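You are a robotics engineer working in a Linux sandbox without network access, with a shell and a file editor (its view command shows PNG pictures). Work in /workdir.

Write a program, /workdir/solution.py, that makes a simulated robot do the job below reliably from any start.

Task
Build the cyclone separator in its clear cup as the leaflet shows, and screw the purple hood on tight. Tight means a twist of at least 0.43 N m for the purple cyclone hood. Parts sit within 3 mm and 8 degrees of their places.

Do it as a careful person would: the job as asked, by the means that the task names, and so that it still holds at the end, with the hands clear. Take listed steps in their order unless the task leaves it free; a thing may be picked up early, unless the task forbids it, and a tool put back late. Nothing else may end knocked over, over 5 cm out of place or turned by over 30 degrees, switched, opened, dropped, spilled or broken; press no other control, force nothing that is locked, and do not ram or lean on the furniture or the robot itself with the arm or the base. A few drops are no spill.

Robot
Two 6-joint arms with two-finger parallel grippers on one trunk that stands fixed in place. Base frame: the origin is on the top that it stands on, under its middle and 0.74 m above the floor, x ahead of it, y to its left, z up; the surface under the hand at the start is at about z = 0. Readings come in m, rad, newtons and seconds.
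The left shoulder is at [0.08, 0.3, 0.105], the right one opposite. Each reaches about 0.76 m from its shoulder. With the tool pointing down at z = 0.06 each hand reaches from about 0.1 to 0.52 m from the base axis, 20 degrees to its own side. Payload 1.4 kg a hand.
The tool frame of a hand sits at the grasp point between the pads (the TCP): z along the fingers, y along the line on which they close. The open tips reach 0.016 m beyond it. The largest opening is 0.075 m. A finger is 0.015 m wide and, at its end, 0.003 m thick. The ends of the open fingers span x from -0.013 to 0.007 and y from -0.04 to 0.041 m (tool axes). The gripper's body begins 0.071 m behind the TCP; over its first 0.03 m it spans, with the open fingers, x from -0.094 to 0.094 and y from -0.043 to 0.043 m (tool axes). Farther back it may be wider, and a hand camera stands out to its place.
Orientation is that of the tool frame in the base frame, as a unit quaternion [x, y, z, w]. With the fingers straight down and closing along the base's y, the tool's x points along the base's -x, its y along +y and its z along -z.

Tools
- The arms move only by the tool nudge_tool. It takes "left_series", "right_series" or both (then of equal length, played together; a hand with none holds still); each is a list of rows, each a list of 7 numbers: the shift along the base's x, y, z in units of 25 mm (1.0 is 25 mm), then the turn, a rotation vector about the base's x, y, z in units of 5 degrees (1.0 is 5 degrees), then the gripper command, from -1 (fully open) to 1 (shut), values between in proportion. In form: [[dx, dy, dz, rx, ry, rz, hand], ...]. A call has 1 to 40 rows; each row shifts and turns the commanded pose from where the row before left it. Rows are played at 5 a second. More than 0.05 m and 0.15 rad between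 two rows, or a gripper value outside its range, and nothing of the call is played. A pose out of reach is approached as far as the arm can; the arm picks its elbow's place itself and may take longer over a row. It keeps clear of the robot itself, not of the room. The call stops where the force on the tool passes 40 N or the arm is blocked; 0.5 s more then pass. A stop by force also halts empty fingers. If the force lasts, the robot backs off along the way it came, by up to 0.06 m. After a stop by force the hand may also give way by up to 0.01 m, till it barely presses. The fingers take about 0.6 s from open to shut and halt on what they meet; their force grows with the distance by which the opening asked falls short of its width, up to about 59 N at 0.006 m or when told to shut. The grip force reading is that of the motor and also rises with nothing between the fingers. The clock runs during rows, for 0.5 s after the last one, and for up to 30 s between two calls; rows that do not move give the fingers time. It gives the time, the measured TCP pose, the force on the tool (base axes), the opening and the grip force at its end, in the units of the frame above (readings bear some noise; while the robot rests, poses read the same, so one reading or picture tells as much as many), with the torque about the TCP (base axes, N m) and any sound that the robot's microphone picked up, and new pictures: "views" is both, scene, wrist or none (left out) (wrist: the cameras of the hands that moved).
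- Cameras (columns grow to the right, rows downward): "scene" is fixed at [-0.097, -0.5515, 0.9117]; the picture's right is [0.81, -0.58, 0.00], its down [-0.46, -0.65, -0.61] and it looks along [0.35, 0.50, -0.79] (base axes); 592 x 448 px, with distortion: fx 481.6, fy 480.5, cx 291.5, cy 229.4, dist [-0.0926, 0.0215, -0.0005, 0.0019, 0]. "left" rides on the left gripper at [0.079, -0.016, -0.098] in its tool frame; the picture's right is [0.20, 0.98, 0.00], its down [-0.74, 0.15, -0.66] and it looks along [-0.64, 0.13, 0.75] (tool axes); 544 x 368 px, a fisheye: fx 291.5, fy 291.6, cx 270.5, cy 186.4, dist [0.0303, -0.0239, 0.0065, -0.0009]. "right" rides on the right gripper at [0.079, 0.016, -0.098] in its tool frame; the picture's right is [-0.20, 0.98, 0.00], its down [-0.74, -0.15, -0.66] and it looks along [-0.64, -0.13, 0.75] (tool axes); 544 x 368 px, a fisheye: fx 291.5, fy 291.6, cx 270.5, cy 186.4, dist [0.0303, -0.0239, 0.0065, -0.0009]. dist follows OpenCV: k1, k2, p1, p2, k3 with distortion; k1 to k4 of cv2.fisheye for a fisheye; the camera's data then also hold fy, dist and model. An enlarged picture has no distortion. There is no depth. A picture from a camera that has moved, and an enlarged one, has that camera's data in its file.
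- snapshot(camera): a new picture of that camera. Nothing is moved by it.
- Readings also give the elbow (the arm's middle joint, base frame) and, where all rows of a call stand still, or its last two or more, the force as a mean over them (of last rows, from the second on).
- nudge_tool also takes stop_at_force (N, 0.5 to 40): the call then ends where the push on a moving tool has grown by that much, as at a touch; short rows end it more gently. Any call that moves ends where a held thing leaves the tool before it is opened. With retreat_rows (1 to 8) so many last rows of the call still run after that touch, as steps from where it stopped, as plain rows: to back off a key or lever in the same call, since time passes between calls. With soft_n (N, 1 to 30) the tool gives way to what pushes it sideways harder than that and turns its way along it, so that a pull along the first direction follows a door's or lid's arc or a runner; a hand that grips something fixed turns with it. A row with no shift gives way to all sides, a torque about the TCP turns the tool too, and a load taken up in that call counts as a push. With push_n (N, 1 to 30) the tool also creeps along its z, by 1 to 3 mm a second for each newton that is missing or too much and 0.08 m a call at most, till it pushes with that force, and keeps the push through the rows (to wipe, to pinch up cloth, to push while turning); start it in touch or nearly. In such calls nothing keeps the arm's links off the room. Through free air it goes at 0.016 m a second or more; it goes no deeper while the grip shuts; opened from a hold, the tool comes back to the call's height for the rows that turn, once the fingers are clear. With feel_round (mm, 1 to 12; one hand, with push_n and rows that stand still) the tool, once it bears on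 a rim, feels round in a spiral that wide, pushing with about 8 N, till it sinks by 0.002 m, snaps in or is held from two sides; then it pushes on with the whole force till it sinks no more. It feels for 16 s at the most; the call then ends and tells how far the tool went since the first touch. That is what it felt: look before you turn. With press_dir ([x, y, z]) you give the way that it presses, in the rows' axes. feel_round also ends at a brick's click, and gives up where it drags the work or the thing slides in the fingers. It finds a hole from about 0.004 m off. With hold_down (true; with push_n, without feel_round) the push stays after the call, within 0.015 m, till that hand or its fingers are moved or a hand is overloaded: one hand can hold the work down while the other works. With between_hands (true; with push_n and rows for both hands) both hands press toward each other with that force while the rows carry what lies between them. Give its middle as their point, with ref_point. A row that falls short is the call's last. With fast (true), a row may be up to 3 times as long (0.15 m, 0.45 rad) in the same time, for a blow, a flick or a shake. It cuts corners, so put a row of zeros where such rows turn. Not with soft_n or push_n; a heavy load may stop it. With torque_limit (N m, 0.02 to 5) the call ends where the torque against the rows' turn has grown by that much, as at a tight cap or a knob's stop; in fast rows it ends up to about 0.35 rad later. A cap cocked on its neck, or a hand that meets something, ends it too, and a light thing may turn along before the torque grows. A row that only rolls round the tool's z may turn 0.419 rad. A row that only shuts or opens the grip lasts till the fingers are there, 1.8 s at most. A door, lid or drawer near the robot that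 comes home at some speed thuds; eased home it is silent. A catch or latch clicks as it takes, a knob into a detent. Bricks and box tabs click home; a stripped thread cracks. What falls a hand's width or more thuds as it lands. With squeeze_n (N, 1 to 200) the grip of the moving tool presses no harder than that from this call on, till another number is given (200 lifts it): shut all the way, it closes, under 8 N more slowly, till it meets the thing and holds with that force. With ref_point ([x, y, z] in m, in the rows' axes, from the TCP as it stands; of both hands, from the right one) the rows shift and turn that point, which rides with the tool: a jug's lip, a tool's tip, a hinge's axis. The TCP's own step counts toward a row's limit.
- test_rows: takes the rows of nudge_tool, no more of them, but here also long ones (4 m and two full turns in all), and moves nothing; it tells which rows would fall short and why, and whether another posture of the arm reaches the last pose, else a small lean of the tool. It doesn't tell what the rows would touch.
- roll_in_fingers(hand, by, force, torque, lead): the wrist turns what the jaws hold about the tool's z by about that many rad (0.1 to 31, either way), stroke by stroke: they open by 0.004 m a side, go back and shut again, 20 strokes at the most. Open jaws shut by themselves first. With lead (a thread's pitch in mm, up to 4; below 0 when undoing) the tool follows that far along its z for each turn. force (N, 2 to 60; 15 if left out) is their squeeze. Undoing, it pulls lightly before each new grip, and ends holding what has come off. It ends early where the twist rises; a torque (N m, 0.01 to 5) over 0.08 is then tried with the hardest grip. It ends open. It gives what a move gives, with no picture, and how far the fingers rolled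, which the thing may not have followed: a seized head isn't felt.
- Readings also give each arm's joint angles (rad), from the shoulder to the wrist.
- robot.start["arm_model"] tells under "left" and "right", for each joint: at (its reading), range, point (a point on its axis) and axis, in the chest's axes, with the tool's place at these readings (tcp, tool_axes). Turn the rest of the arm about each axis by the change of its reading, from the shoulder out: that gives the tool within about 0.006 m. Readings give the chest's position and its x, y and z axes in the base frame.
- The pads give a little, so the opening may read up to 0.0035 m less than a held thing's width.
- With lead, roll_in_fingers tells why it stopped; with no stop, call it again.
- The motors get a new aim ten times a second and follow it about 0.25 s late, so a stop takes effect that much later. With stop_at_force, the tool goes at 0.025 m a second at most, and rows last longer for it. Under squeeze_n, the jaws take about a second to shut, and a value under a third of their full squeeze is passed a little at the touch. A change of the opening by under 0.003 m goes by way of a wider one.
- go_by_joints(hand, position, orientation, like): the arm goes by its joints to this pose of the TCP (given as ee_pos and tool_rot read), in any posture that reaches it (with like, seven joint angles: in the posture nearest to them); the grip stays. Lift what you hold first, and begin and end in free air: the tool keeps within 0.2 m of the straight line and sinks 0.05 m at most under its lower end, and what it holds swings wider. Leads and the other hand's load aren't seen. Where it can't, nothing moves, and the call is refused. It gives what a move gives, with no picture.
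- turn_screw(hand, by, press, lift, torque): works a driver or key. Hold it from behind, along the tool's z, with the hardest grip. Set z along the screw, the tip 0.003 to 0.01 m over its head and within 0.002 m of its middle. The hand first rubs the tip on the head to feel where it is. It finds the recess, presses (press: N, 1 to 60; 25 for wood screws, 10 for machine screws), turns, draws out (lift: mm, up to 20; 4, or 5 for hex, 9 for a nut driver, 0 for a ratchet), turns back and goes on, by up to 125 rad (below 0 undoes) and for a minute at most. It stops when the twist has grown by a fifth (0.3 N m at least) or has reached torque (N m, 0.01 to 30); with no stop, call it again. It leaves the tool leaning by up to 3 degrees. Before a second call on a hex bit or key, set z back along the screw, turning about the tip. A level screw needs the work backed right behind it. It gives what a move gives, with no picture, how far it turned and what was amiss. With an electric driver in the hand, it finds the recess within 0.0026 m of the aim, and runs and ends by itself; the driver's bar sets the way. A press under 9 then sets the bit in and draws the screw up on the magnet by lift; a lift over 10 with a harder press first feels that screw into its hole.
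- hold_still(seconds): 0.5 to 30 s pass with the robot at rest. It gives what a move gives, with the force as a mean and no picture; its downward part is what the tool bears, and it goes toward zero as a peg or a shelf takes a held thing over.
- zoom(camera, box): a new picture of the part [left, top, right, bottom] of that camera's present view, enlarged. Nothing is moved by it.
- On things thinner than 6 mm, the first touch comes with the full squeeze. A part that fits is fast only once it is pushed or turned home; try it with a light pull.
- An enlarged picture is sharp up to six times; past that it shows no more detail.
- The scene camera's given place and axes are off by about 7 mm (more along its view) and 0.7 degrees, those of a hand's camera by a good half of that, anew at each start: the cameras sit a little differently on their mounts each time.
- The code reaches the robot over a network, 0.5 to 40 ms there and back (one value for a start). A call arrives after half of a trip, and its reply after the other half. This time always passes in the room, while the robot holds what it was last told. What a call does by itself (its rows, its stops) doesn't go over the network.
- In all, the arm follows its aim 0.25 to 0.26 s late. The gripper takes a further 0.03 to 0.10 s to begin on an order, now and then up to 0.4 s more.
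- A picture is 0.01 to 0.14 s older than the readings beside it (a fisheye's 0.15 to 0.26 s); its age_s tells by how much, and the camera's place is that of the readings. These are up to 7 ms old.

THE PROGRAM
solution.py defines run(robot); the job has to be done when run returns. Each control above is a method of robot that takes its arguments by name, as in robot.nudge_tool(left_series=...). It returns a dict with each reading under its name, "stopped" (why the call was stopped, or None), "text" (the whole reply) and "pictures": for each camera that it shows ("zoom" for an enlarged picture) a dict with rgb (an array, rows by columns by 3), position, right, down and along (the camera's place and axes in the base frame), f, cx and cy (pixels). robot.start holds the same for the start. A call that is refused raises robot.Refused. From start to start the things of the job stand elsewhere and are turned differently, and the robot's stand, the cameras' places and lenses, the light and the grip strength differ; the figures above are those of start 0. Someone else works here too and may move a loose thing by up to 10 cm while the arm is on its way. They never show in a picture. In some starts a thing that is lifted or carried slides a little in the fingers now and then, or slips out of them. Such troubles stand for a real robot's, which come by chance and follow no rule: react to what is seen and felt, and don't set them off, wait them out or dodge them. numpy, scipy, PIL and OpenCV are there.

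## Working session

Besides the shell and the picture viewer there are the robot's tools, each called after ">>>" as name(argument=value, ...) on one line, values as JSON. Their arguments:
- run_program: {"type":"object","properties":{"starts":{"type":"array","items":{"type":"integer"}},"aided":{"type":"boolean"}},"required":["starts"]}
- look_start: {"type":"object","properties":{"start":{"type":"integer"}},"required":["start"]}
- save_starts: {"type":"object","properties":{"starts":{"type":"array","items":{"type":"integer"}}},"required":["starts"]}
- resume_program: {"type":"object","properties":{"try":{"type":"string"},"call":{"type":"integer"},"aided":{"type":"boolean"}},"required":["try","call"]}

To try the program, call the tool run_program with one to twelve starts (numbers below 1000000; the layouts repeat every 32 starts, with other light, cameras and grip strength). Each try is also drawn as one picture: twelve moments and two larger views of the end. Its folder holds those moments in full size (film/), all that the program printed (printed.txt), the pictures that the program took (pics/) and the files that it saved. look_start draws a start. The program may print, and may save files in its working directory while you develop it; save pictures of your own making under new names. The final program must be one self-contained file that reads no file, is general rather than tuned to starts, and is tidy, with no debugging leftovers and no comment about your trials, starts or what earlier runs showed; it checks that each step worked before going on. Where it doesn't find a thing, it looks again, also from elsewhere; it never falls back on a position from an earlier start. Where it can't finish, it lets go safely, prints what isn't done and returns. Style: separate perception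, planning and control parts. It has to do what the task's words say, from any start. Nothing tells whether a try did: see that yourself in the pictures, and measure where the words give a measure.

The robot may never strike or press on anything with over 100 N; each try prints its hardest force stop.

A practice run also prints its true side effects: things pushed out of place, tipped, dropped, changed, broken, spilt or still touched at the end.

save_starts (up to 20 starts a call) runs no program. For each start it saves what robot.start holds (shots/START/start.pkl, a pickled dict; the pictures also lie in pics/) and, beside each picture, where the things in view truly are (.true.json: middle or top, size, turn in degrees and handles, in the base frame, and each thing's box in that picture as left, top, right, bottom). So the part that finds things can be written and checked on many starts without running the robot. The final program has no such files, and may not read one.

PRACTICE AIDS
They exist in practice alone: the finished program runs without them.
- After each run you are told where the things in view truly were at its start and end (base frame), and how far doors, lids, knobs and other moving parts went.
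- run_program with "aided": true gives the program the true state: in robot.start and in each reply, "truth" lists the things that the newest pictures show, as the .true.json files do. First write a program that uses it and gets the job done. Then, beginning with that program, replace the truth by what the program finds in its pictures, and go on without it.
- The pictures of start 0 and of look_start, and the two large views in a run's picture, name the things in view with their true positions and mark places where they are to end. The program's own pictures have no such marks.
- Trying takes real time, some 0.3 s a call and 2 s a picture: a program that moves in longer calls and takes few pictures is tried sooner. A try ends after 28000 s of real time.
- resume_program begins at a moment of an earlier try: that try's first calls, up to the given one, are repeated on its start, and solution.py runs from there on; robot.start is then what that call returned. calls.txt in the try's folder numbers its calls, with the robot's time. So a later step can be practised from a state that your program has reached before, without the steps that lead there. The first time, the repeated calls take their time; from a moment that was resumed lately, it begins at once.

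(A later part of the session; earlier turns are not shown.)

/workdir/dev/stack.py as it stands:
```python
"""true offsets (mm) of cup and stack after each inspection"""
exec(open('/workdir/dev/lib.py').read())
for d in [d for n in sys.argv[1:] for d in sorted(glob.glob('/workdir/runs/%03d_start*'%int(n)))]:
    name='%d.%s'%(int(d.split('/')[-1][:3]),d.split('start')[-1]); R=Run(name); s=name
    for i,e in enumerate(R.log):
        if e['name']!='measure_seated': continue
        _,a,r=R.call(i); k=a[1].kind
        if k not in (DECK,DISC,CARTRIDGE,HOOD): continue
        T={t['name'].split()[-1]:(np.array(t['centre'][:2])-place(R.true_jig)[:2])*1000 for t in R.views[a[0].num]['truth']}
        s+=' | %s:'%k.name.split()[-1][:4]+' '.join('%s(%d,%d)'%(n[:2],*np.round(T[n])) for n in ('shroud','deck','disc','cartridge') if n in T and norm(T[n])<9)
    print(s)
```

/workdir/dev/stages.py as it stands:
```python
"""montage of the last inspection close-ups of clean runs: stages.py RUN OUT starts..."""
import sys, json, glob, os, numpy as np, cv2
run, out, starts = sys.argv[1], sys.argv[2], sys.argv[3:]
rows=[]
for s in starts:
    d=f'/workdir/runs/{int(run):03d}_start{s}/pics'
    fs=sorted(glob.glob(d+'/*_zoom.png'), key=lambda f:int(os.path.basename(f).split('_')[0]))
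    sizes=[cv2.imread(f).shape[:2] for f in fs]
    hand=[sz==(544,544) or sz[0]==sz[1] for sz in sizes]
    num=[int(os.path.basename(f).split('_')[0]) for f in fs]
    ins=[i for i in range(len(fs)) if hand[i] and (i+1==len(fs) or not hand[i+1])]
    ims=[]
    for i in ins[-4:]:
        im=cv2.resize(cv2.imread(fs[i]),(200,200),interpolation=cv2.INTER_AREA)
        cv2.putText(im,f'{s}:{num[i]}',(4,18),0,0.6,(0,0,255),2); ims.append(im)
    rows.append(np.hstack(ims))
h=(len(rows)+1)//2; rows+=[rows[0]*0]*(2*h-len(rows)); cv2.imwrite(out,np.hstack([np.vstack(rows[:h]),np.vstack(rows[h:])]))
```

>>> run_program(starts=[340,341,342,343,344,345,346,347,348,349,350,351], aided=false)

```text
start 340: the program ran to its end; ended at 631 s after 526 calls; force stops 0; side effects: none; picture: runs/046_start340/film.png
truly, at the start (base frame, m): grey dust tube middle [0.156, 0.053, 0.034], turned 137.0 degrees; orange dust skirt middle [0.241, 0.169, 0.014], turned -106.0 degrees; mesh shroud middle [0.435, 0.211, 0.025], turned -88.0 degrees; white cone deck middle [0.521, 0.358, 0.01], turned -107.0 degrees; yellow cyclone cone middle [0.354, 0.108, 0.027], turned -83.0 degrees; yellow cyclone cone middle [0.381, -0.353, 0.027], turned 131.0 degrees; yellow cyclone cone middle [0.396, -0.08, 0.027], turned 124.0 degrees; yellow cyclone cone middle [0.494, -0.131, 0.027], turned 161.0 degrees; yellow cyclone cone middle [0.162, -0.028, 0.027], turned -130.0 degrees; yellow cyclone cone middle [0.379, -0.216, 0.027], turned -28.0 degrees; blue vortex disc middle [0.46, 0.024, 0.018], turned 13.0 degrees; small pleated cartridge middle [0.08, -0.121, 0.015], turned 63.0 degrees; purple cyclone hood middle [0.624, -0.335, 0.053], turned -91.0 degrees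; cone stand middle [0.282, -0.18, 0.02], turned -90.0 degrees; clear turbo brush cover middle [0.426, 0.57, 0.029], turned -90.0 degrees; bearing block middle [0.247, 0.538, 0.022], turned -90.0 degrees
truly, at the end (base frame, m): orange dust skirt middle [0.292, 0.015, 0.059], turned -80.0 degrees; small pleated cartridge middle [0.292, 0.015, 0.141], turned 113.0 degrees; purple cyclone hood middle [0.292, 0.015, 0.132], turned -124.0 degrees; cone stand middle [0.282, -0.18, 0.02], turned -90.0 degrees

start 341: the program ran to its end; ended at 553 s after 521 calls; force stops 0; side effects: none; picture: runs/046_start341/film.png
truly, at the start (base frame, m): grey dust tube middle [0.282, -0.183, 0.034], turned -74.0 degrees; orange dust skirt middle [0.132, -0.118, 0.014], turned 84.0 degrees; mesh shroud middle [0.424, -0.151, 0.025], turned 87.0 degrees; white cone deck middle [0.446, 0.018, 0.01], turned -131.0 degrees; yellow cyclone cone middle [0.086, -0.475, 0.027], turned 172.0 degrees; yellow cyclone cone middle [0.428, -0.63, 0.027], turned 102.0 degrees; yellow cyclone cone middle [0.238, -0.426, 0.027], turned 87.0 degrees; yellow cyclone cone middle [0.093, -0.518, 0.027], turned 14.0 degrees; yellow cyclone cone middle [0.486, -0.39, 0.027], turned 95.0 degrees; yellow cyclone cone middle [0.144, -0.629, 0.027], turned 72.0 degrees; blue vortex disc middle [0.442, -0.491, 0.018], turned -78.0 degrees; small pleated cartridge middle [0.149, -0.37, 0.015], turned 103.0 degrees; purple cyclone hood middle [0.587, -0.662, 0.053], turned 58.0 degrees; clear turbo brush cover middle [0.426, 0.22, 0.029], turned -90.0 degrees; red comb middle [0.302, 0.22, 0.024], turned -90.0 degrees; cone stand middle [0.282, -0.53, 0.02], turned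 -90.0 degrees
truly, at the end (base frame, m): grey dust tube middle [0.292, -0.335, 0.048], turned -113.0 degrees; orange dust skirt middle [0.292, -0.335, 0.059], turned 45.0 degrees; mesh shroud middle [0.292, -0.335, 0.084], turned 72.0 degrees; yellow cyclone cone middle [0.293, -0.37, 0.095], turned -163.0 degrees; yellow cyclone cone middle [0.293, -0.3, 0.095], turned -177.0 degrees; yellow cyclone cone middle [0.323, -0.353, 0.095], turned 116.0 degrees; yellow cyclone cone middle [0.323, -0.319, 0.095], turned 128.0 degrees; yellow cyclone cone middle [0.263, -0.318, 0.095], turned 101.0 degrees; yellow cyclone cone middle [0.263, -0.353, 0.095], turned 173.0 degrees; blue vortex disc middle [0.293, -0.335, 0.131], turned -91.0 degrees; small pleated cartridge middle [0.294, -0.335, 0.141], turned -72.0 degrees; purple cyclone hood middle [0.292, -0.335, 0.132], turned -1.0 degrees; cone stand middle [0.282, -0.53, 0.02], turned -90.0 degrees; clear cyclone cup middle [0.308, -0.335, 0.049], turned -91.0 degrees; red comb middle [0.302, 0.22, 0.024], turned -90.0 degrees; comb board middle [0.272, 0.22, 0.011], turned -90.0 degrees

start 342: the program ran to its end; ended at 626 s after 584 calls; force stops 0; side effects: none; picture: runs/046_start342/film.png
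truly, at the start (base frame, m): grey dust tube middle [0.331, 0.188, 0.034], turned 82.0 degrees; orange dust skirt middle [0.253, 0.336, 0.014], turned -120.0 degrees; mesh shroud middle [0.459, 0.118, 0.025], turned -85.0 degrees; white cone deck middle [0.559, 0.268, 0.01], turned -177.0 degrees; yellow cyclone cone middle [0.299, -0.414, 0.027], turned 73.0 degrees; yellow cyclone cone middle [0.093, -0.08, 0.027], turned -133.0 degrees; yellow cyclone cone middle [0.475, -0.017, 0.027], turned -176.0 degrees; yellow cyclone cone middle [0.204, 0.096, 0.027], turned -10.0 degrees; yellow cyclone cone middle [0.453, -0.149, 0.027], turned -128.0 degrees; yellow cyclone cone middle [0.136, 0.02, 0.027], turned -1.0 degrees; blue vortex disc middle [0.412, -0.245, 0.018], turned 99.0 degrees; small pleated cartridge middle [0.185, -0.259, 0.015], turned 82.0 degrees; purple cyclone hood middle [0.603, -0.386, 0.053], turned -43.0 degrees; cone stand middle [0.282, -0.23, 0.02], turned -90.0 degrees; clear turbo brush cover middle [0.426, 0.52, 0.029], turned -90.0 degrees; red comb middle [0.302, 0.52, 0.024], turned -90.0 degrees
truly, at the end (base frame, m): grey dust tube middle [0.292, -0.035, 0.048], turned 43.0 degrees; orange dust skirt middle [0.292, -0.035, 0.059], turned 174.0 degrees; mesh shroud middle [0.293, -0.035, 0.084], turned -119.0 degrees; yellow cyclone cone middle [0.324, -0.017, 0.095], turned 141.0 degrees; yellow cyclone cone middle [0.294, 0.0, 0.095], turned -132.0 degrees; yellow cyclone cone middle [0.263, -0.017, 0.095], turned 14.0 degrees; yellow cyclone cone middle [0.263, -0.052, 0.095], turned -87.0 degrees; yellow cyclone cone middle [0.323, -0.052, 0.095], turned 21.0 degrees; blue vortex disc middle [0.293, -0.034, 0.131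], turned 150.0 degrees; small pleated cartridge middle [0.294, -0.034, 0.141], turned 147.0 degrees; purple cyclone hood middle [0.292, -0.035, 0.132], turned -60.0 degrees; cone stand middle [0.282, -0.23, 0.02], turned -90.0 degrees

start 343: the program ran to its end; ended at 684 s after 612 calls; force stops 0; side effects: none; picture: runs/046_start343/film.png
truly, at the start (base frame, m): grey dust tube middle [0.23, -0.11, 0.034], turned -164.0 degrees; orange dust skirt middle [0.204, 0.022, 0.014], turned -141.0 degrees; mesh shroud middle [0.404, 0.001, 0.025], turned -89.0 degrees; white cone deck middle [0.574, 0.092, 0.01], turned 143.0 degrees; yellow cyclone cone middle [0.082, -0.472, 0.027], turned -163.0 degrees; yellow cyclone cone middle [0.354, -0.108, 0.027], turned 152.0 degrees; yellow cyclone cone middle [0.321, -0.563, 0.01], turned -140.0 degrees; yellow cyclone cone middle [0.142, -0.331, 0.027], turned 115.0 degrees; yellow cyclone cone middle [0.403, -0.639, 0.027], turned -65.0 degrees; yellow cyclone cone middle [0.118, -0.578, 0.027], turned 83.0 degrees; blue vortex disc middle [0.426, -0.433, 0.018], turned -90.0 degrees; small pleated cartridge middle [0.292, -0.621, 0.015], turned -167.0 degrees; purple cyclone hood middle [0.539, -0.596, 0.053], turned -165.0 degrees; clear turbo brush cover middle [0.426, 0.32, 0.029], turned -90.0 degrees; red comb middle [0.302, 0.32, 0.024], turned -90.0 degrees; comb board middle [0.272, 0.32, 0.011], turned -90.0 degrees
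truly, at the end (base frame, m): orange dust skirt middle [0.293, -0.234, 0.059], turned 154.0 degrees; white cone deck middle [0.293, -0.234, 0.102], turned 88.0 degrees; purple cyclone hood middle [0.292, -0.234, 0.132], turned 156.0 degrees; cone stand middle [0.297, -0.455, 0.02], turned -85.0 degrees; clear cyclone cup middle [0.308, -0.235, 0.049], turned -91.0 degrees
The orange dust skirt: the right arm was stopped: stopped in row 10 (right hand): the held thing left the tool; the commanded pose is now the measured one.

start 344: the program ran to its end; ended at 658 s after 647 calls; force stops 0; side effects: none; picture: runs/046_start344/film.png
truly, at the start (base frame, m): grey dust tube middle [0.129, -0.11, 0.034], turned -115.0 degrees; orange dust skirt middle [0.162, 0.056, 0.014], turned 50.0 degrees; mesh shroud middle [0.371, -0.077, 0.025], turned -94.0 degrees; white cone deck middle [0.516, 0.076, 0.01], turned 36.0 degrees; yellow cyclone cone middle [0.361, -0.362, 0.027], turned -177.0 degrees; yellow cyclone cone middle [0.16, -0.221, 0.027], turned 117.0 degrees; yellow cyclone cone middle [0.268, -0.552, 0.027], turned -19.0 degrees; yellow cyclone cone middle [0.457, -0.188, 0.027], turned -32.0 degrees; yellow cyclone cone middle [0.114, -0.428, 0.01], turned -139.0 degrees; yellow cyclone cone middle [0.185, -0.494, 0.027], turned -23.0 degrees; blue vortex disc middle [0.455, -0.344, 0.018], turned 178.0 degrees; small pleated cartridge middle [0.234, -0.623, 0.015], turned 9.0 degrees; purple cyclone hood middle [0.428, -0.504, 0.053], turned 14.0 degrees; clear turbo brush cover middle [0.426, 0.32, 0.029], turned -90.0 degrees; red comb middle [0.302, 0.32, 0.024], turned -90.0 degrees; clear cyclone cup middle [0.308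, -0.235, 0.049], turned -90.0 degrees
truly, at the end (base frame, m): grey dust tube middle [0.293, -0.235, 0.048], turned -149.0 degrees; mesh shroud middle [0.293, -0.234, 0.084], turned -143.0 degrees; yellow cyclone cone middle [0.264, -0.217, 0.095], turned 130.0 degrees; yellow cyclone cone middle [0.324, -0.217, 0.095], turned 43.0 degrees; yellow cyclone cone middle [0.293, -0.269, 0.095], turned 4.0 degrees; yellow cyclone cone middle [0.294, -0.2, 0.095], turned -5.0 degrees; yellow cyclone cone middle [0.323, -0.252, 0.095], turned -143.0 degrees; yellow cyclone cone middle [0.263, -0.252, 0.095], turned 58.0 degrees; blue vortex disc middle [0.294, -0.235, 0.131], turned 149.0 degrees; small pleated cartridge middle [0.295, -0.235, 0.141], turned 96.0 degrees; purple cyclone hood middle [0.292, -0.235, 0.132], turned -25.0 degrees; turbo brush shell middle [0.308, 0.545, 0.026], turned -90.0 degrees; bearing block middle [0.247, 0.352, 0.022], turned -90.0 degrees; red comb middle [0.302, 0.32, 0.024], turned -90.0 degrees; comb board middle [0.272, 0.32, 0.011], turned -90.0 degrees; bearing block middle [0.247, 0.288, 0.022], turned -90.0 degrees
The mesh shroud: it is no longer where it was seen.
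The yellow cyclone cone: it is not seen to sit right.
The yellow cyclone cone: the right arm was stopped: stopped in row 5 (right hand): the held thing left the tool; the commanded pose is now the measured one.

start 345: the program ran to its end; ended at 649 s after 541 calls; force stops 0; side effects: none; picture: runs/046_start345/film.png
truly, at the start (base frame, m): grey dust tube middle [0.107, -0.059, 0.034], turned -12.0 degrees; orange dust skirt middle [0.378, 0.217, 0.014], turned 123.0 degrees; mesh shroud middle [0.364, 0.008, 0.025], turned -179.0 degrees; white cone deck middle [0.551, 0.202, 0.01], turned 160.0 degrees; yellow cyclone cone middle [0.148, -0.169, 0.027], turned 93.0 degrees; yellow cyclone cone middle [0.193, -0.276, 0.027], turned -176.0 degrees; yellow cyclone cone middle [0.179, -0.462, 0.027], turned 133.0 degrees; yellow cyclone cone middle [0.481, -0.476, 0.027], turned 162.0 degrees; yellow cyclone cone middle [0.417, -0.387, 0.027], turned 55.0 degrees; yellow cyclone cone middle [0.409, -0.487, 0.027], turned 94.0 degrees; blue vortex disc middle [0.439, -0.281, 0.018], turned 107.0 degrees; small pleated cartridge middle [0.303, -0.463, 0.015], turned 25.0 degrees; purple cyclone hood middle [0.594, -0.473, 0.053], turned -80.0 degrees; clear turbo brush cover middle [0.426, 0.42, 0.029], turned -90.0 degrees; red comb middle [0.302, 0.42, 0.024], turned -90.0 degrees; bearing block middle [0.247, 0.388, 0.022], turned -90.0 degrees
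truly, at the end (base frame, m): grey dust tube middle [0.293, -0.134, 0.048], turned -54.0 degrees; orange dust skirt middle [0.294, -0.134, 0.059], turned 120.0 degrees; mesh shroud middle [0.293, -0.134, 0.084], turned 173.0 degrees; white cone deck middle [0.294, -0.134, 0.102], turned 89.0 degrees; yellow cyclone cone middle [0.264, -0.117, 0.095], turned 75.0 degrees; yellow cyclone cone middle [0.324, -0.117, 0.095], turned -117.0 degrees; yellow cyclone cone middle [0.294, -0.1, 0.095], turned -59.0 degrees; yellow cyclone cone middle [0.294, -0.169, 0.095], turned 141.0 degrees; yellow cyclone cone middle [0.324, -0.152, 0.095], turned 25.0 degrees; yellow cyclone cone middle [0.263, -0.151, 0.095], turned 156.0 degrees; blue vortex disc middle [0.294, -0.135, 0.131], turned 149.0 degrees; small pleated cartridge middle [0.295, -0.134, 0.141], turned 118.0 degrees; purple cyclone hood middle [0.292, -0.135, 0.132], turned -98.0 degrees; cone stand middle [0.282, -0.33, 0.02], turned -90.0 degrees; clear cyclone cup middle [0.308, -0.135, 0.049], turned -91.0 degrees

start 346: the program ran to its end; ended at 624 s after 591 calls; force stops 0; side effects: none; picture: runs/046_start346/film.png
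truly, at the start (base frame, m): grey dust tube middle [0.091, 0.086, 0.034], turned 118.0 degrees; orange dust skirt middle [0.235, 0.303, 0.014], turned -27.0 degrees; mesh shroud middle [0.427, 0.128, 0.025], turned -169.0 degrees; white cone deck middle [0.47, 0.299, 0.01], turned 175.0 degrees; yellow cyclone cone middle [0.137, -0.235, 0.027], turned 148.0 degrees; yellow cyclone cone middle [0.157, -0.343, 0.027], turned 57.0 degrees; yellow cyclone cone middle [0.108, -0.073, 0.027], turned -123.0 degrees; yellow cyclone cone middle [0.137, 0.005, 0.027], turned -148.0 degrees; yellow cyclone cone middle [0.343, -0.147, 0.027], turned -166.0 degrees; yellow cyclone cone middle [0.37, -0.395, 0.027], turned -165.0 degrees; blue vortex disc middle [0.443, -0.213, 0.018], turned 175.0 degrees; small pleated cartridge middle [0.235, -0.384, 0.015], turned -94.0 degrees; purple cyclone hood middle [0.498, -0.366, 0.053], turned 90.0 degrees; cone stand middle [0.282, -0.23, 0.02], turned -90.0 degrees; clear turbo brush cover middle [0.426, 0.52, 0.029], turned -90.0 degrees; red comb middle [0.302, 0.52, 0.024], turned -90.0 degrees
truly, at the end (base frame, m): orange dust skirt middle [0.292, -0.034, 0.059], turned -139.0 degrees; mesh shroud middle [0.292, -0.035, 0.084], turned 157.0 degrees; yellow cyclone cone middle [0.293, -0.001, 0.095], turned -146.0 degrees; yellow cyclone cone middle [0.292, -0.07, 0.095], turned -68.0 degrees; blue vortex disc middle [0.293, -0.035, 0.131], turned -151.0 degrees; small pleated cartridge middle [0.293, -0.035, 0.141], turned 14.0 degrees; purple cyclone hood middle [0.292, -0.035, 0.132], turned 95.0 degrees; bearing block middle [0.247, 0.488, 0.022], turned -90.0 degrees; red comb middle [0.302, 0.52, 0.024], turned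 -90.0 degrees; bearing block middle [0.247, 0.552, 0.022], turned -90.0 degrees; comb board middle [0.272, 0.52, 0.011], turned -90.0 degrees; clear turbo brush cover middle [0.426, 0.52, 0.029], turned -90.0 degrees; turbo brush shell middle [0.308, 0.745, 0.026], turned -90.0 degrees
The blue vortex disc: it is no longer where it was seen.

start 347: the program ran to its end; ended at 662 s after 558 calls; force stops 0; side effects: none; picture: runs/046_start347/film.png
truly, at the start (base frame, m): grey dust tube middle [0.165, 0.006, 0.034], turned 59.0 degrees; orange dust skirt middle [0.347, 0.306, 0.014], turned 68.0 degrees; mesh shroud middle [0.341, 0.139, 0.025], turned -96.0 degrees; white cone deck middle [0.577, 0.285, 0.01], turned 122.0 degrees; yellow cyclone cone middle [0.159, -0.277, 0.027], turned 46.0 degrees; yellow cyclone cone middle [0.1, -0.066, 0.027], turned 38.0 degrees; yellow cyclone cone middle [0.188, -0.215, 0.027], turned -81.0 degrees; yellow cyclone cone middle [0.37, -0.193, 0.01], turned 76.0 degrees; yellow cyclone cone middle [0.303, -0.35, 0.027], turned 85.0 degrees; yellow cyclone cone middle [0.357, -0.236, 0.027], turned 66.0 degrees; blue vortex disc middle [0.46, -0.193, 0.018], turned -111.0 degrees; small pleated cartridge middle [0.394, -0.423, 0.015], turned 164.0 degrees; purple cyclone hood middle [0.535, -0.375, 0.053], turned -8.0 degrees; cone stand middle [0.282, -0.23, 0.02], turned -90.0 degrees; clear turbo brush cover middle [0.426, 0.52, 0.029], turned -90.0 degrees; red comb middle [0.302, 0.52, 0.024], turned -90.0 degrees
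truly, at the end (base frame, m): grey dust tube middle [0.292, -0.034, 0.048], turned 47.0 degrees; orange dust skirt middle [0.291, -0.034, 0.059], turned -11.0 degrees; mesh shroud middle [0.293, -0.034, 0.084], turned -121.0 degrees; yellow cyclone cone middle [0.322, -0.051, 0.095], turned 75.0 degrees; yellow cyclone cone middle [0.293, 0.001, 0.095], turned -44.0 degrees; yellow cyclone cone middle [0.262, -0.05, 0.095], turned 133.0 degrees; yellow cyclone cone middle [0.292, -0.068, 0.095], turned -180.0 degrees; blue vortex disc middle [0.293, -0.034, 0.131], turned -91.0 degrees; small pleated cartridge middle [0.293, -0.033, 0.141], turned -134.0 degrees; purple cyclone hood middle [0.292, -0.034, 0.132], turned -28.0 degrees; cone stand middle [0.282, -0.23, 0.02], turned -90.0 degrees
The grey dust tube: it is no longer where it was seen.

start 348: the program ran to its end; ended at 638 s after 517 calls; force stops 0; side effects: none; picture: runs/046_start348/film.png
truly, at the start (base frame, m): grey dust tube middle [0.11, -0.045, 0.034], turned 76.0 degrees; orange dust skirt middle [0.28, 0.15, 0.014], turned -142.0 degrees; mesh shroud middle [0.456, 0.165, 0.025], turned 176.0 degrees; white cone deck middle [0.527, 0.324, 0.01], turned -120.0 degrees; yellow cyclone cone middle [0.193, 0.026, 0.027], turned 24.0 degrees; yellow cyclone cone middle [0.347, -0.238, 0.027], turned -23.0 degrees; yellow cyclone cone middle [0.435, -0.01, 0.027], turned 155.0 degrees; yellow cyclone cone middle [0.208, -0.347, 0.027], turned 16.0 degrees; yellow cyclone cone middle [0.471, -0.057, 0.027], turned 72.0 degrees; yellow cyclone cone middle [0.506, -0.251, 0.027], turned -115.0 degrees; blue vortex disc middle [0.427, -0.2, 0.018], turned -90.0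 degrees; small pleated cartridge middle [0.099, -0.152, 0.015], turned -70.0 degrees; purple cyclone hood middle [0.446, -0.375, 0.053], turned -114.0 degrees; cone stand middle [0.282, -0.23, 0.02], turned -90.0 degrees; clear turbo brush cover middle [0.426, 0.52, 0.029], turned -90.0 degrees; red comb middle [0.302, 0.52, 0.024], turned -90.0 degrees
truly, at the end (base frame, m): grey dust tube middle [0.292, -0.035, 0.048], turned 49.0 degrees; orange dust skirt middle [0.292, -0.035, 0.059], turned 155.0 degrees; mesh shroud middle [0.293, -0.035, 0.084], turned 137.0 degrees; small pleated cartridge middle [0.292, -0.036, 0.141], turned -37.0 degrees; purple cyclone hood middle [0.292, -0.035, 0.132], turned -133.0 degrees; cone stand middle [0.282, -0.23, 0.02], turned -90.0 degrees
The mesh shroud: something near it has been moved.

start 349: the program ran to its end; ended at 698 s after 602 calls; force stops 0; side effects: none; picture: runs/046_start349/film.png
truly, at the start (base frame, m): grey dust tube middle [0.435, 0.024, 0.034], turned 146.0 degrees; orange dust skirt middle [0.256, 0.398, 0.014], turned 80.0 degrees; mesh shroud middle [0.354, 0.252, 0.025], turned -6.0 degrees; white cone deck middle [0.524, 0.364, 0.01], turned -104.0 degrees; yellow cyclone cone middle [0.478, 0.132, 0.027], turned 113.0 degrees; yellow cyclone cone middle [0.161, 0.114, 0.027], turned -124.0 degrees; yellow cyclone cone middle [0.224, 0.207, 0.027], turned 52.0 degrees; yellow cyclone cone middle [0.178, -0.002, 0.027], turned -88.0 degrees; yellow cyclone cone middle [0.142, 0.053, 0.027], turned -42.0 degrees; yellow cyclone cone middle [0.238, -0.267, 0.027], turned -64.0 degrees; blue vortex disc middle [0.445, -0.094, 0.018], turned -94.0 degrees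; small pleated cartridge middle [0.167, -0.179, 0.015], turned -36.0 degrees; purple cyclone hood middle [0.427, -0.251, 0.053], turned 0.0 degrees; cone stand middle [0.282, -0.13, 0.02], turned -90.0 degrees; clear cyclone cup middle [0.308, 0.065, 0.049], turned -90.0 degrees; cyclone leaflet middle [0.636, 0.065, 0.133], turned -90.0 degrees
truly, at the end (base frame, m): orange dust skirt middle [0.293, 0.065, 0.059], turned -18.0 degrees; small pleated cartridge middle [0.293, 0.065, 0.141], turned 5.0 degrees; purple cyclone hood middle [0.292, 0.065, 0.132], turned -18.0 degrees; bearing block middle [0.247, 0.588, 0.022], turned -90.0 degrees; red comb middle [0.302, 0.62, 0.024], turned -90.0 degrees; comb board middle [0.272, 0.62, 0.011], turned -90.0 degrees; bearing block middle [0.247, 0.652, 0.022], turned -90.0 degrees; clear turbo brush cover middle [0.426, 0.62, 0.029], turned -90.0 degrees
The yellow cyclone cone: it has been moved.
The small pleated cartridge: the left arm cannot reach it.
The purple cyclone hood: the right arm was stopped: stopped in row 8 (right hand): the held thing left the tool; the commanded pose is now the measured one.

start 350: the program ran to its end; ended at 667 s after 614 calls; force stops 0; side effects: none; picture: runs/046_start350/film.png
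truly, at the start (base frame, m): grey dust tube middle [0.152, 0.003, 0.034], turned -141.0 degrees; orange dust skirt middle [0.259, 0.355, 0.014], turned 51.0 degrees; mesh shroud middle [0.325, 0.182, 0.025], turned 72.0 degrees; white cone deck middle [0.515, 0.347, 0.01], turned 17.0 degrees; yellow cyclone cone middle [0.327, -0.087, 0.027], turned 33.0 degrees; yellow cyclone cone middle [0.389, -0.302, 0.027], turned -45.0 degrees; yellow cyclone cone middle [0.173, -0.233, 0.027], turned -43.0 degrees; yellow cyclone cone middle [0.462, 0.022, 0.027], turned -15.0 degrees; yellow cyclone cone middle [0.449, 0.098, 0.027], turned -122.0 degrees; blue vortex disc middle [0.428, -0.121, 0.018], turned -95.0 degrees; small pleated cartridge middle [0.275, -0.361, 0.015], turned -88.0 degrees; purple cyclone hood middle [0.51, -0.318, 0.053], turned -22.0 degrees; cone stand middle [0.282, -0.18, 0.02], turned -90.0 degrees; clear turbo brush cover middle [0.426, 0.57, 0.029], turned -90.0 degrees; bearing block middle [0.247, 0.538, 0.022], turned -90.0 degrees; clear cyclone cup middle [0.308, 0.015, 0.049], turned -90.0 degrees
truly, at the end (base frame, m): orange dust skirt middle [0.291, 0.015, 0.059], turned -52.0 degrees; yellow cyclone cone middle [0.293, 0.051, 0.095], turned 19.0 degrees; blue vortex disc middle [0.291, 0.016, 0.131], turned -92.0 degrees; small pleated cartridge middle [0.291, 0.016, 0.141], turned -2.0 degrees; purple cyclone hood middle [0.292, 0.016, 0.132], turned -42.0 degrees; bearing block middle [0.247, 0.538, 0.022], turned -90.0 degrees; red comb middle [0.302, 0.57, 0.024], turned -90.0 degrees; bearing block middle [0.247, 0.602, 0.022], turned -90.0 degrees; comb board middle [0.272, 0.57, 0.011], turned -90.0 degrees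; clear turbo brush cover middle [0.426, 0.57, 0.029], turned -90.0 degrees; turbo brush shell middle [0.308, 0.795, 0.026], turned -90.0 degrees

start 351: the program ran to its end; ended at 637 s after 542 calls; force stops 0; side effects: none; picture: runs/046_start351/film.png
truly, at the start (base frame, m): grey dust tube middle [0.168, 0.029, 0.034], turned 171.0 degrees; orange dust skirt middle [0.176, 0.171, 0.014], turned -178.0 degrees; mesh shroud middle [0.451, 0.164, 0.025], turned -95.0 degrees; white cone deck middle [0.496, 0.308, 0.01], turned -10.0 degrees; yellow cyclone cone middle [0.494, 0.032, 0.027], turned 62.0 degrees; yellow cyclone cone middle [0.481, -0.032, 0.027], turned -109.0 degrees; yellow cyclone cone middle [0.426, 0.023, 0.027], turned 112.0 degrees; yellow cyclone cone middle [0.169, -0.031, 0.027], turned -21.0 degrees; yellow cyclone cone middle [0.122, -0.147, 0.027], turned -16.0 degrees; yellow cyclone cone middle [0.156, -0.246, 0.027], turned 133.0 degrees; blue vortex disc middle [0.414, -0.136, 0.018], turned -80.0 degrees; small pleated cartridge middle [0.253, -0.344, 0.015], turned -75.0 degrees; purple cyclone hood middle [0.499, -0.315, 0.053], turned -48.0 degrees; cone stand middle [0.282, -0.18, 0.02], turned -90.0 degrees; clear turbo brush cover middle [0.426, 0.57, 0.029], turned -90.0 degrees; bearing block middle [0.247, 0.538, 0.022], turned -90.0 degrees
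truly, at the end (base frame, m): orange dust skirt middle [0.291, 0.016, 0.059], turned -173.0 degrees; yellow cyclone cone middle [0.262, 0.033, 0.095], turned 127.0 degrees; small pleated cartridge middle [0.291, 0.014, 0.141], turned 27.0 degrees; purple cyclone hood middle [0.292, 0.015, 0.132], turned -51.0 degrees; cone stand middle [0.282, -0.18, 0.02], turned -90.0 degrees
```

```bash
cd /workdir
python3 dev/stages.py 46 /tmp/s1.png $(seq 340 351); python3 dev/final2.py 42 2>&1 | tail -12 | cut -c1-200; python3 dev/stack.py 42 45 | cut -c1-230
```

```text
tube        n 12 mean [0.33 0.5 ] rms 0.91 top [1.  1.  1.  1.  1.4] tilt max 0.0 
skirt       n 12 mean [0.42 0.42] rms 1.08 top [1.  1.  1.  1.4 1.4] tilt max 0.0 
shroud      n 12 mean [0.42 0.08] rms 0.91 top [1.  1.  1.  1.4 1.4] tilt max 0.0 
deck        n 12 mean [0.67 0.17] rms 1.15 top [1.  1.  1.4 1.4 2.2] tilt max 0.0 yaw sd 0.9 max 2
cone        n 72 mean [0.4  0.14] rms 1.17 top [2.2 2.2 2.3 2.3 2.5] tilt max 0.0 
disc        n 12 mean [0.33 0.08] rms 0.96 top [1.  1.  1.  1.  1.4] tilt max 0.0 yaw sd 0.4 max 1
cartridge   n 12 mean [0.75 0.17] rms 1.50 top [1.4 2.  2.  2.2 2.2] tilt max 0.0 
worst cone  n 12 mean [0.8  0.25] rms 1.70 top [1.8 2.2 2.3 2.3 2.5] tilt max 0.0 
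42.288 | deck:sh(0,0) de(1,0) | disc:sh(1,-1) de(1,-1) di(0,-1) | cart:sh(1,-1) de(1,-1) di(1,0) ca(1,0) | hood:sh(1,0) de(2,-1) di(1,0) ca(2,0)
42.291 | deck:sh(0,0) de(1,-1) | disc:sh(0,-1) de(-1,0) di(0,0) | cart:sh(0,-1) de(-1,0) di(0,0) ca(0,0) | hood:sh(0,-1) de(0,0) di(0,-1) ca(0,0)
42.293 | deck:sh(0,0) de(-1,0) | disc:sh(0,0) de(0,0) di(-1,0) | cart:sh(0,0) de(0,0) di(-1,-1) ca(-1,-1) | hood:sh(0,0) de(1,0) di(-1,0) ca(0,-1)
42.295 | deck:sh(0,0) de(0,0) | disc:sh(0,0) de(1,0) di(0,0) | cart:sh(0,0) de(1,0) di(-1,0) ca(-1,0) | hood:sh(0,0) de(1,0) di(0,0) ca(-1,0)
42.297 | deck:sh(1,0) de(1,0) | disc:sh(1,0) de(0,-1) di(1,0) | cart:sh(1,0) de(0,0) di(0,1) ca(1,0) | hood:sh(1,1) de(1,0) di(0,1) ca(1,1)
42.299 | deck:sh(0,0) de(-1,1) | disc:sh(1,0) de(1,0) di(1,1) | cart:sh(1,0) de(1,0) di(1,1) ca(1,1) | hood:sh(1,0) de(1,0) di(1,0) ca(1,0)
42.300 | deck:sh(0,-1) de(1,-1) | disc:sh(0,0) de(0,1) di(0,1) | cart:sh(0,0) de(0,1) di(0,1) ca(0,0) | hood:sh(0,0) de(0,1) di(0,1) ca(0,1)
42.302 | deck:sh(1,0) de(1,1) | disc:sh(-1,0) de(-1,0) di(0,1) | cart:sh(-1,0) de(-1,0) di(0,0) ca(0,0) | hood:sh(-1,1) de(-1,1) di(0,1) ca(0,1)
42.304 | deck:sh(1,0) de(1,-1) | disc:sh(0,0) de(0,1) di(1,0) | cart:sh(0,0) de(0,1) di(0,0) ca(0,-1) | hood:sh(1,0) de(1,0) di(1,-1) ca(1,-2)
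42.307 | deck:sh(0,0) de(0,-1) | disc:sh(0,0) de(-1,0) di(0,1) | cart:sh(0,0) de(-1,0) di(0,0) ca(0,0) | hood:sh(0,0) de(0,0) di(0,0) ca(1,1)
42.309 | deck:sh(0,0) de(0,1) | disc:sh(0,0) de(0,0) di(0,0) | cart:sh(0,0) de(0,0) di(1,0) ca(1,1) | hood:sh(1,0) de(1,0) di(1,0) ca(2,1)
42.315 | deck:sh(0,0) de(0,0) | disc:sh(1,0) de(1,1) di(0,1) | cart:sh(1,0) de(1,1) di(1,0) ca(1,0) | hood:sh(1,0) de(1,1) di(1,0) ca(2,0)
45.337 | deck:sh(0,0) de(1,0) | disc:sh(0,0) de(-1,0) di(-1,0) | cart:sh(0,0) de(-1,0) di(-1,0) ca(0,0) | hood:sh(0,0) de(-1,1) di(-1,1) ca(0,1)
```

View /tmp/s1.png

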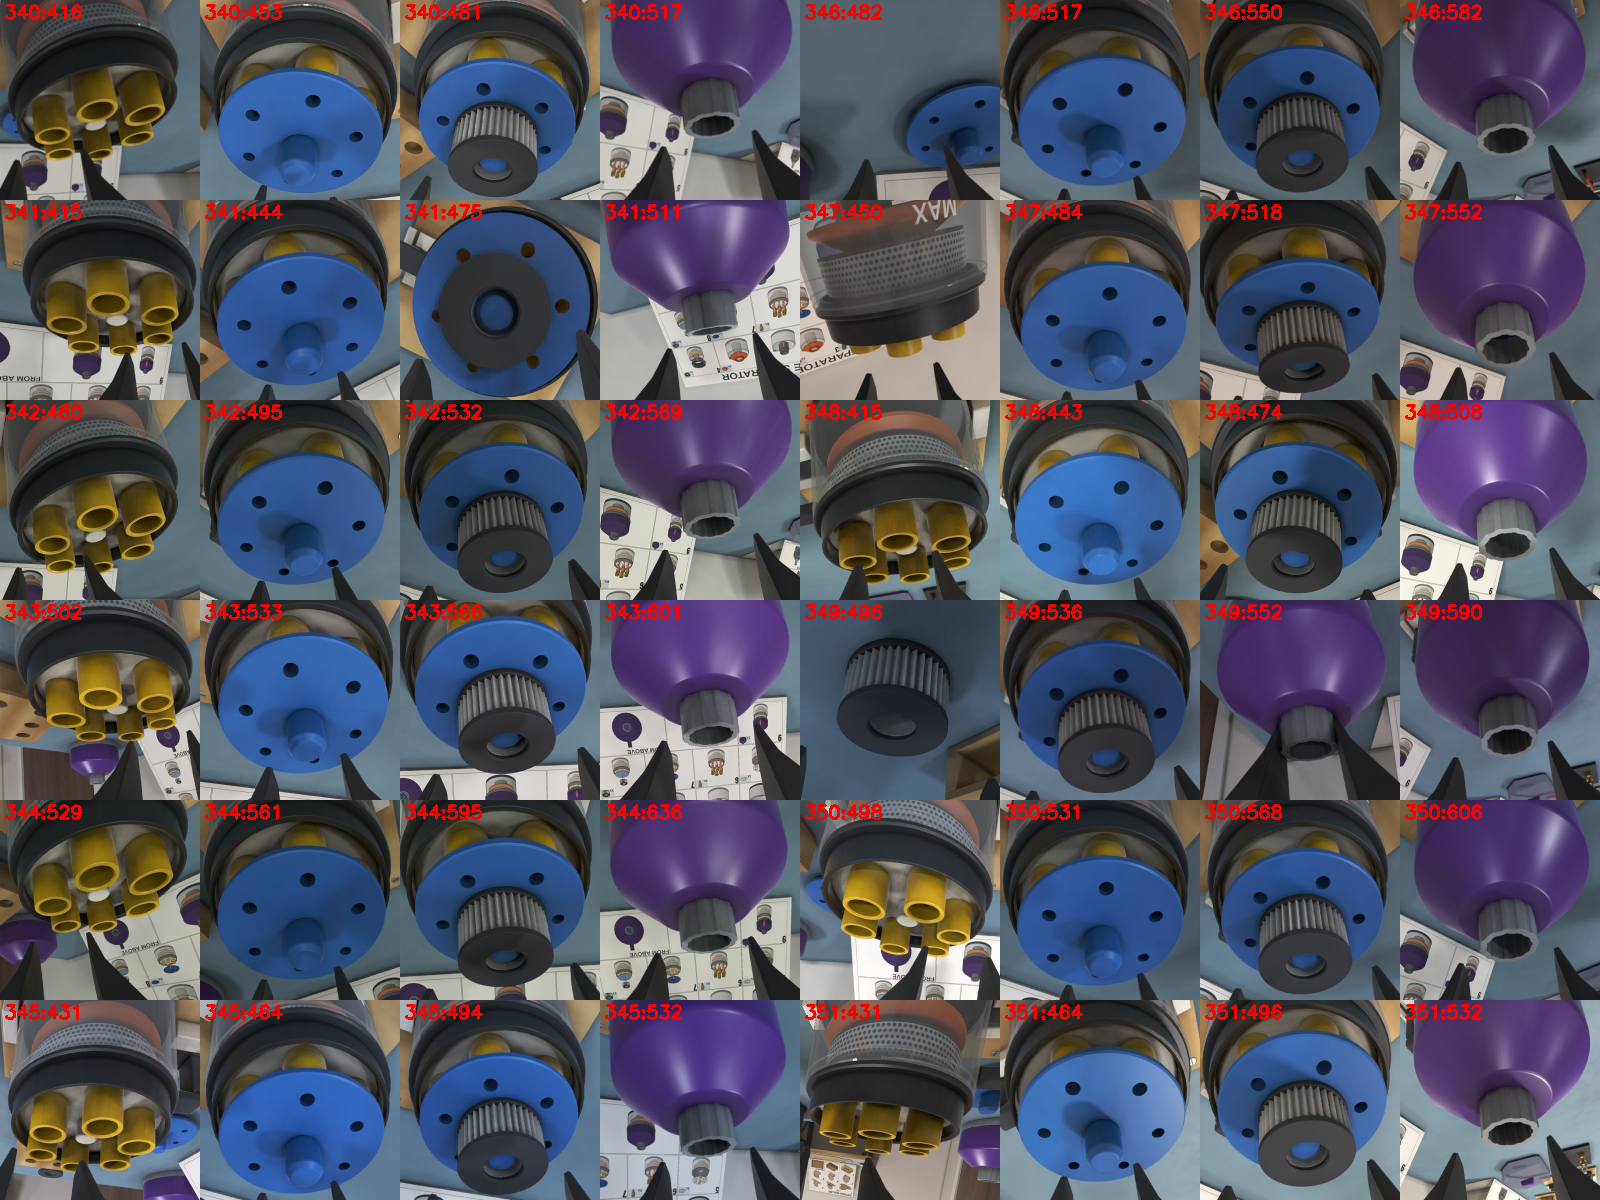

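```bash
cd /workdir && cat dev/bias5.py | cut -c1-240; echo ------; cat dev/bias5b.py | cut -c1-240; echo -----; cat dev/truthlib.py | cut -c1-200
```

```text
"""how well do variants of aim and check measure a part's offset from the cup's axis?"""
exec(open('/workdir/dev/lib.py').read())
rows=[]
for d in [d for n in sys.argv[2:] for d in sorted(glob.glob('/workdir/runs/%03d_start*'%int(n)))]:
    name='%d.%s'%(int(d.split('/')[-1][:3]),d.split('start')[-1]); R=Run(name); L=R.log
    for i,e in enumerate(L):
        if e['name']!='measure_seated' or [x['name'] for x in L[i-3:i]]!=['measure_held','measure_assembly','measure_assembly']: continue
        _,as_,rs=R.call(i); k=as_[1].kind
        if k not in (DECK,DISC,CARTRIDGE) or rs.support<0.5: continue
        (_,ah,rh),(_,a1,r1),(_,a2,r2)=[R.call(j) for j in (i-3,i-2,i-1)]
        v=as_[0]; ts=[t for t in R.truth(v.num) if t.kind is k]; th=[t for t in R.truth(ah[0].num) if t.kind is k]
        if not ts or not th or norm((ts[0].middle-place(R.jig))[:2])>0.006: continue
        fixed=a2[1]; n=4
        row=dict(run=name,i=i,kind=k.name,axis=place(R.jig),true2=ts[0].middle,true1=th[0].middle,eye2=place(v.pose),eye1=place(a1[0].pose),seen2=as_[1].at(rs.pose).middle,seen1=ah[1].at(rh.pose).middle,
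                 all1={t.kind.name:t.middle for t in R.truth(ah[0].num)},all2={t.kind.name:t.middle for t in R.truth(v.num)})
        deck=[t for t in fixed if t.kind is DECK]
        def centred(t):
            ref=deck[0] if t.kind is CONE else t
            return t.at(shift(*(place(R.jig)-place(ref.pose))[:2])@t.pose)
        nominal=[centred(t) for t in fixed]
        for tag,a,r in (('2',a2,r2),('1',a1,r1)):
            row['chain'+tag]=r.motion
            for key,ref,rest in (('jig',fixed[:1],fixed[1:]),('nomall',nominal,[]),('nomrigid',nominal[:n],nominal[n:])):
                f=measure_assembly(a[0],ref,rest+a[2]); row[key+tag]=f.motion; row[key+'n'+tag]=f.count
        rows.append(row)
pickle.dump(rows,open(sys.argv[1],'wb'))
------
exec(open('/workdir/dev/lib.py').read())
rows=sum((pickle.load(open(f,'rb')) for f in glob.glob('/tmp/b5?.pkl')),[])
def P(m,p): return apply(m,p[None])[0]
for k in (DECK,DISC,CARTRIDGE):
    rs=[r for r in rows if r['kind']==k.name]
    for tag in '12':
        print(k.name,len(rs),'aim' if tag=='1' else 'check')
        for ref in ('chain','jig','nomall','nomrigid'):
            s='   %-9s'%ref
            for w in (0,0.33,0.5,1):
                E=[]
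                for r in rs:
                    p=w*P(inv(r[ref+tag]),r['seen'+tag])+(1-w)*r['seen'+tag]; E.append((p-r['true'+tag])[:2])
                E=np.array(E)*1000; n=norm(E,axis=1); s+=' | w%.2f rms %.2f max %.1f'%(w,np.sqrt((n**2).mean()),n.max())
            print(s)
-----
KIND={k.name.split()[-1]:k for k in BUILD_ORDER+[STAND]}; KIND['cup']=JIG
def from_truth(ts):
    out=[]
    for t in ts:
        n=t['name'].split()[-1]
        if n not in KIND: continue
        k=KIND[n]; x,y,z=t['centre']; yaw=t['yaw']*DEG
        if k is JIG: T=shift(x-0.016,y)
        elif k is STAND: T=shift(x,y)@rz(yaw+np.pi/2)
        elif t['tilt']>60: T=shift(x,y,0.0095)@rz(yaw)@ry(77*DEG)@shift(z=-0.027)
        else: T=shift(x,y,t['foot_top_z'][0])@rz(yaw)
        out.append(Thing(k,T,k is JIG))
    return out
def truth_things(s):
    import glob,json
    seen={}
    for f in glob.glob(f'/workdir/shots/{s}/pics/*.true.json'):
        for t in json.load(open(f))['things']: seen[(t['name'],*t['centre'])]=t
    ts=list(seen.values())
    if not any('cup' in t['name'] for t in ts):
        c=[t for t in ts if 'cover' in t['name']][0]; ts.append(dict(name='cup',centre=[c['centre'][0]-0.118,c['centre'][1]-0.555,0],yaw=0))
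    return from_truth(ts)
```

```bash
cd /workdir && cat dev/wrap.py | cut -c1-220 | head -135
```

```text
# ============================ development logging ============================
import sys,pickle,io,os,time,traceback,builtins
class DEV:
    log=[]; views=[]; truth=[]; job=None; t0=time.time(); notes=[]; moves=[]
def note(*a):
    s='%6.1f '%(DEV.job.arms['left'].link.readings['clock'] if DEV.job else 0)+' '.join(str(x) for x in a)
    with open('notes.txt','a') as f: f.write(s+'\n')
def print(*a):
    if sys.exc_info()[0] and not issubclass(sys.exc_info()[0],Trouble): note('TRACE',traceback.format_exc()[-1500:])
    note('PRINT',*a); builtins.print(*a)
class _P(pickle.Pickler):
    def persistent_id(s,o):
        if isinstance(o,Kind): return ('kind',o.name)
        if isinstance(o,View) and hasattr(o,'num'): return ('view',o.num,o.pose.tolist(),None if o.table_tint is None else list(o.table_tint))
        if isinstance(o,Thing): return ('thing',o.kind.name,o.pose.tolist(),o.fixed)
        if isinstance(o,Fit): return ('fit',o.pose.tolist(),o.motion.tolist(),float(o.support),o.count,o.information.tolist())
def _dump(o):
    b=io.BytesIO(); _P(b).dump(o); return b.getvalue()
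def _append(name,o):
    with open(name,'ab') as f: pickle.dump(o,f)
def _r(v,k=1): return '['+' '.join('%.*f'%(k,x) for x in np.ravel(v))+']'
def _true_pose(t):
    n=t['name'].split()[-1]; k=KIND.get(n)
    if k is None or 'centre' not in t: return None
    return k,np.array(t['centre']),t
def _vs_truth(thing):
    j=DEV.job.bench.jig
    if j is None or DEV.true_jig is None: return ''
    W=DEV.true_jig@inv(j.pose); m=apply(W,thing.middle[None])[0]
    c=[x for x in map(_true_pose,DEV.truth) if x and x[0] is thing.kind]
    if not c: return 'no truth'
    k,p,t=min(c,key=lambda x:norm(x[1]-m))
    s='err%s tilt %.1f/%s'%(_r((m-p)*1000),tilt(thing.pose)/DEG,t['tilt'])
    if k.period: s+=' yaw %.1f'%(wrap(heading(W@thing.pose)-t['yaw']*DEG-(np.pi/2 if k is STAND else 0),k.period)/DEG)
    return s+' true%s'%_r(p*1000,0)
DEV.true_jig=None
KIND={k.name.split()[-1]:k for k in BUILD_ORDER+[STAND]}
_call=Link.call
def _logged_call(self,control,**a):
    r=_call(self,control,**a)
    if r.get('truth'):
        DEV.truth=r['truth']
        for t in r['truth']:
            if t['name'].endswith('cup') and DEV.true_jig is None: DEV.true_jig=shift(t['centre'][0]-0.016,t['centre'][1])
    if control=='test_rows' and 'every row is in reach' not in r['text']: note('  test_rows:',r['text'][:260].replace('\n',' '))
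    if control=='nudge_tool':
        extra=[l for l in r['text'].split('\n') if not l.startswith(('left','right','chest','clock','truth','head'))]
        if extra: note('  >>',str(extra)[:300])
    return r
Link.call=_logged_call
_view=Eyes.view
def _logged_view(self,camera,picture):
    v=_view(self,camera,picture); v.num=len(DEV.views); DEV.views.append(None)
    os.makedirs('dbg',exist_ok=True); cv2.imwrite('dbg/%03d.png'%v.num,picture['rgb'][...,::-1],[cv2.IMWRITE_PNG_COMPRESSION,1]); cv2.imwrite('dbg/%03dc.png'%v.num,v.covered)
    _append('views.pkl',dict(num=v.num,camera=camera,meta={k:x for k,x in picture.items() if k!='rgb'},truth=DEV.truth,pose=v.pose,clock=self.link.readings['clock'],
        arms={h:dict(joints=a.joints,readout=a.readout,trend=a.trend,errors=a.model.errors,mount=a.model.nominal_mount,width=a.width,force=a.read('ft_force')) for h,a in self.arms.items()}))
    return v
Eyes.view=_logged_view
def _wrap(name):
    f=globals()[name]
    def g(*a):
        blob=_dump(a); t=time.process_time(); r=f(*a); t=time.process_time()-t
        n=len(DEV.log); DEV.log.append(None); j=DEV.job.bench.jig
        _append('log.pkl',dict(n=n,name=name,args=blob,result=_dump(r),jig=None if j is None else j.pose,true_jig=DEV.true_jig))
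        vs=a[0] if isinstance(a[0],list) else [a[0]]; tag='#%d %s v%s %.1fs'%(n,name,vs[-1].num if vs else None,t)
        if name=='find': note(tag,a[1].name,len(r),'of',a[2],'least %.2f'%a[5],*[_r(x.middle*1000,0)+(_vs_truth(x) if DEV.job.bench.lost else '') for x in r])
        elif name=='find_fallen': note(tag,a[1].name,'near',_r(a[2]*1000,0),'->',r and _vs_truth(r))
        elif name=='find_moved':
            if r: note(tag,a[1].kind.name,'MOVED by %.0f'%(apart(r,a[1])*1000),_vs_truth(r))
        elif name=='has_left':
            if r: note(tag,a[1].kind.name,'LEFT')
        elif name=='measure_camera': note(tag,'reach %.1f sup %.2f n %d'%(a[2],r[1].support,r[1].count),_r(mmdeg(gap(r[0],a[0].pose))))
        elif name=='measure_tcp': note(tag,None if r is None else _r((r-place(inv(a[1])))*1000))
        elif name=='measure_assembly': note(tag,'sup %.2f n %d'%(r.support,r.count),'top moves',_r((a[1][-1].at(r.motion@a[1][-1].pose).middle-a[1][-1].middle)*1000),_r(mmdeg(gap(r.motion,np.eye(4)))[3:]))
        else: note(tag,a[1].kind.name.split()[-1],'sup %.2f n %d'%(r.support,r.count),'moved',_r(mmdeg(gap(r.pose,a[1].pose))),_vs_truth(a[1].at(r.pose)))
        return r
    globals()[name]=g
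def mmdeg(v): return np.asarray(v)*np.repeat([1000,1/DEG],3)
for _n in 'find find_moved find_fallen has_left measure_camera measure_tcp measure_assembly measure_loose measure_held measure_seated'.split(): _wrap(_n)
_follow=Arm.follow
def _logged_follow(self,corners,speed,touching=False):
    q0,a0,t0,l0=self.readout,self.aim,self.trend.copy(),self.lags.copy()
    try: _follow(self,corners,speed,touching)
    finally:
        T=self.model.tool(np.array(corners[-1]))
        _append('moves.pkl',dict(arm=self.name,q0=q0,aim0=a0,trend0=t0,lags=l0,corners=np.array(corners),speed=speed,touching=touching,q=self.readout,aim=self.aim,trend=self.trend,load=self.load.thing.kind.name if self.l
        note('   %s v%.2f%s at'%(self.name[0],speed,'T' if touching else ''),_r(place(self.tool)*1000,0),'err',_r(mmdeg(gap(self.tool,T))),'F',_r(self.read('ft_force'),0),'Mz %.2f'%self.read('moment')[2],'w %.1f'%(self.w
Arm.follow=_logged_follow
def _trace(cls,name,after=None):
    f=getattr(cls,name)
    def g(self,*a):
        t=time.time(); r=f(self,*a); note('== %s %.0fs real %.0f'%(name,time.time()-t,time.time()-DEV.t0),after(self,a,r) if after else ''); return r
    setattr(cls,name,g)
def _move(s,a,m):
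    q=s.spaces[m.hand].model.solve(m.tool)
    return 'MOVE %s %s cost %.1f pitch %.0f skew %.0f final %s'%(m.thing.kind.name.upper(),m.hand,m.cost,np.degrees(np.arctan2(-m.grip[2,0],-m.grip[2,2])),np.degrees(np.arcsin(m.grip[2,1])),m.spot.final)+_r(q/DEG,0)+' to
_trace(MovePlanner,'first_move',_move)
_trace(Scout,'inspect',lambda s,a,r:'None' if r is None else 'fixed %s off %s '%(r.fixed,_r((r.middle-a[1].at(a[2].pose).middle)*1000))+_vs_truth(r))
_trace(Scout,'look_at',lambda s,a,r:r[0].name+' camera '+_r(place(r[0].model.camera(r[0].joints))*1000,0))
_trace(Screwing,'tighten',lambda s,a,r:'turned %.0f last %.2f base %.2f'%(s.turned/DEG,s.moments[-1],np.median(s.moments[:12])))
_trace(Scout,'calibrate',lambda s,a,r:_r(a[0].model.errors/np.r_[[DEG]*6,[MM]*3,[DEG]*3,[MM]*3,[DEG]*3])+' resid '+' '.join('%.1f'%(norm(apply(a[0].model.camera(q)@inv(c),s.bench.jig.middle[None])[0]-s.bench.jig.middle)*
def _surveyed(s,a,r):
    seen={}
    for v in _load('views.pkl'):
        for t in v['truth']: seen[(t['name'],*t['centre'])]=t
    DEV.truth=list(seen.values())
    return 'base '+_r(place(s.bench.robot_base)*1000)+(' true offset '+_r(mmdeg(gap(s.bench.jig.pose,DEV.true_jig))) if DEV.true_jig is not None else '')+''.join('\n         %s %s'%(t.kind.name.split()[-1],_vs_truth(t)) 
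def _load(name):
    out=[]
    with open(name,'rb') as f:
        while True:
            try: out.append(pickle.load(f))
            except EOFError: return out
_trace(Scout,'survey',_surveyed)
_trace(Scout,'clear_view',lambda s,a,r:str([int(np.abs(parkings(x.side)-x.parking).sum(1).argmin()) for x in s.arms.values()])+' hidden %.2f'%r.mean())
_trace(Job,'lower',lambda s,a,r:str(r)+' z %.1f'%((place(a[0].held.pose)[2]-place(a[2])[2])*1000))
_init=Job.__init__
def _job_init(self,robot): _init(self,robot); DEV.job=self
Job.__init__=_job_init
_run=run
def run(robot):
    try: _run(robot)
    except Exception: print(traceback.format_exc()[-1200:])
    note('END real %.0f'%(time.time()-DEV.t0)); builtins.print('end; to do:',len(DEV.job.bench.to_do),'tight',DEV.job.tight,'real %.0f'%(time.time()-DEV.t0))
import resource
_run2=run
def run(robot):
    _run2(robot); note('END maxrss MB',resource.getrusage(resource.RUSAGE_SELF).ru_maxrss//1024,'cpu %.0f'%time.process_time())
```

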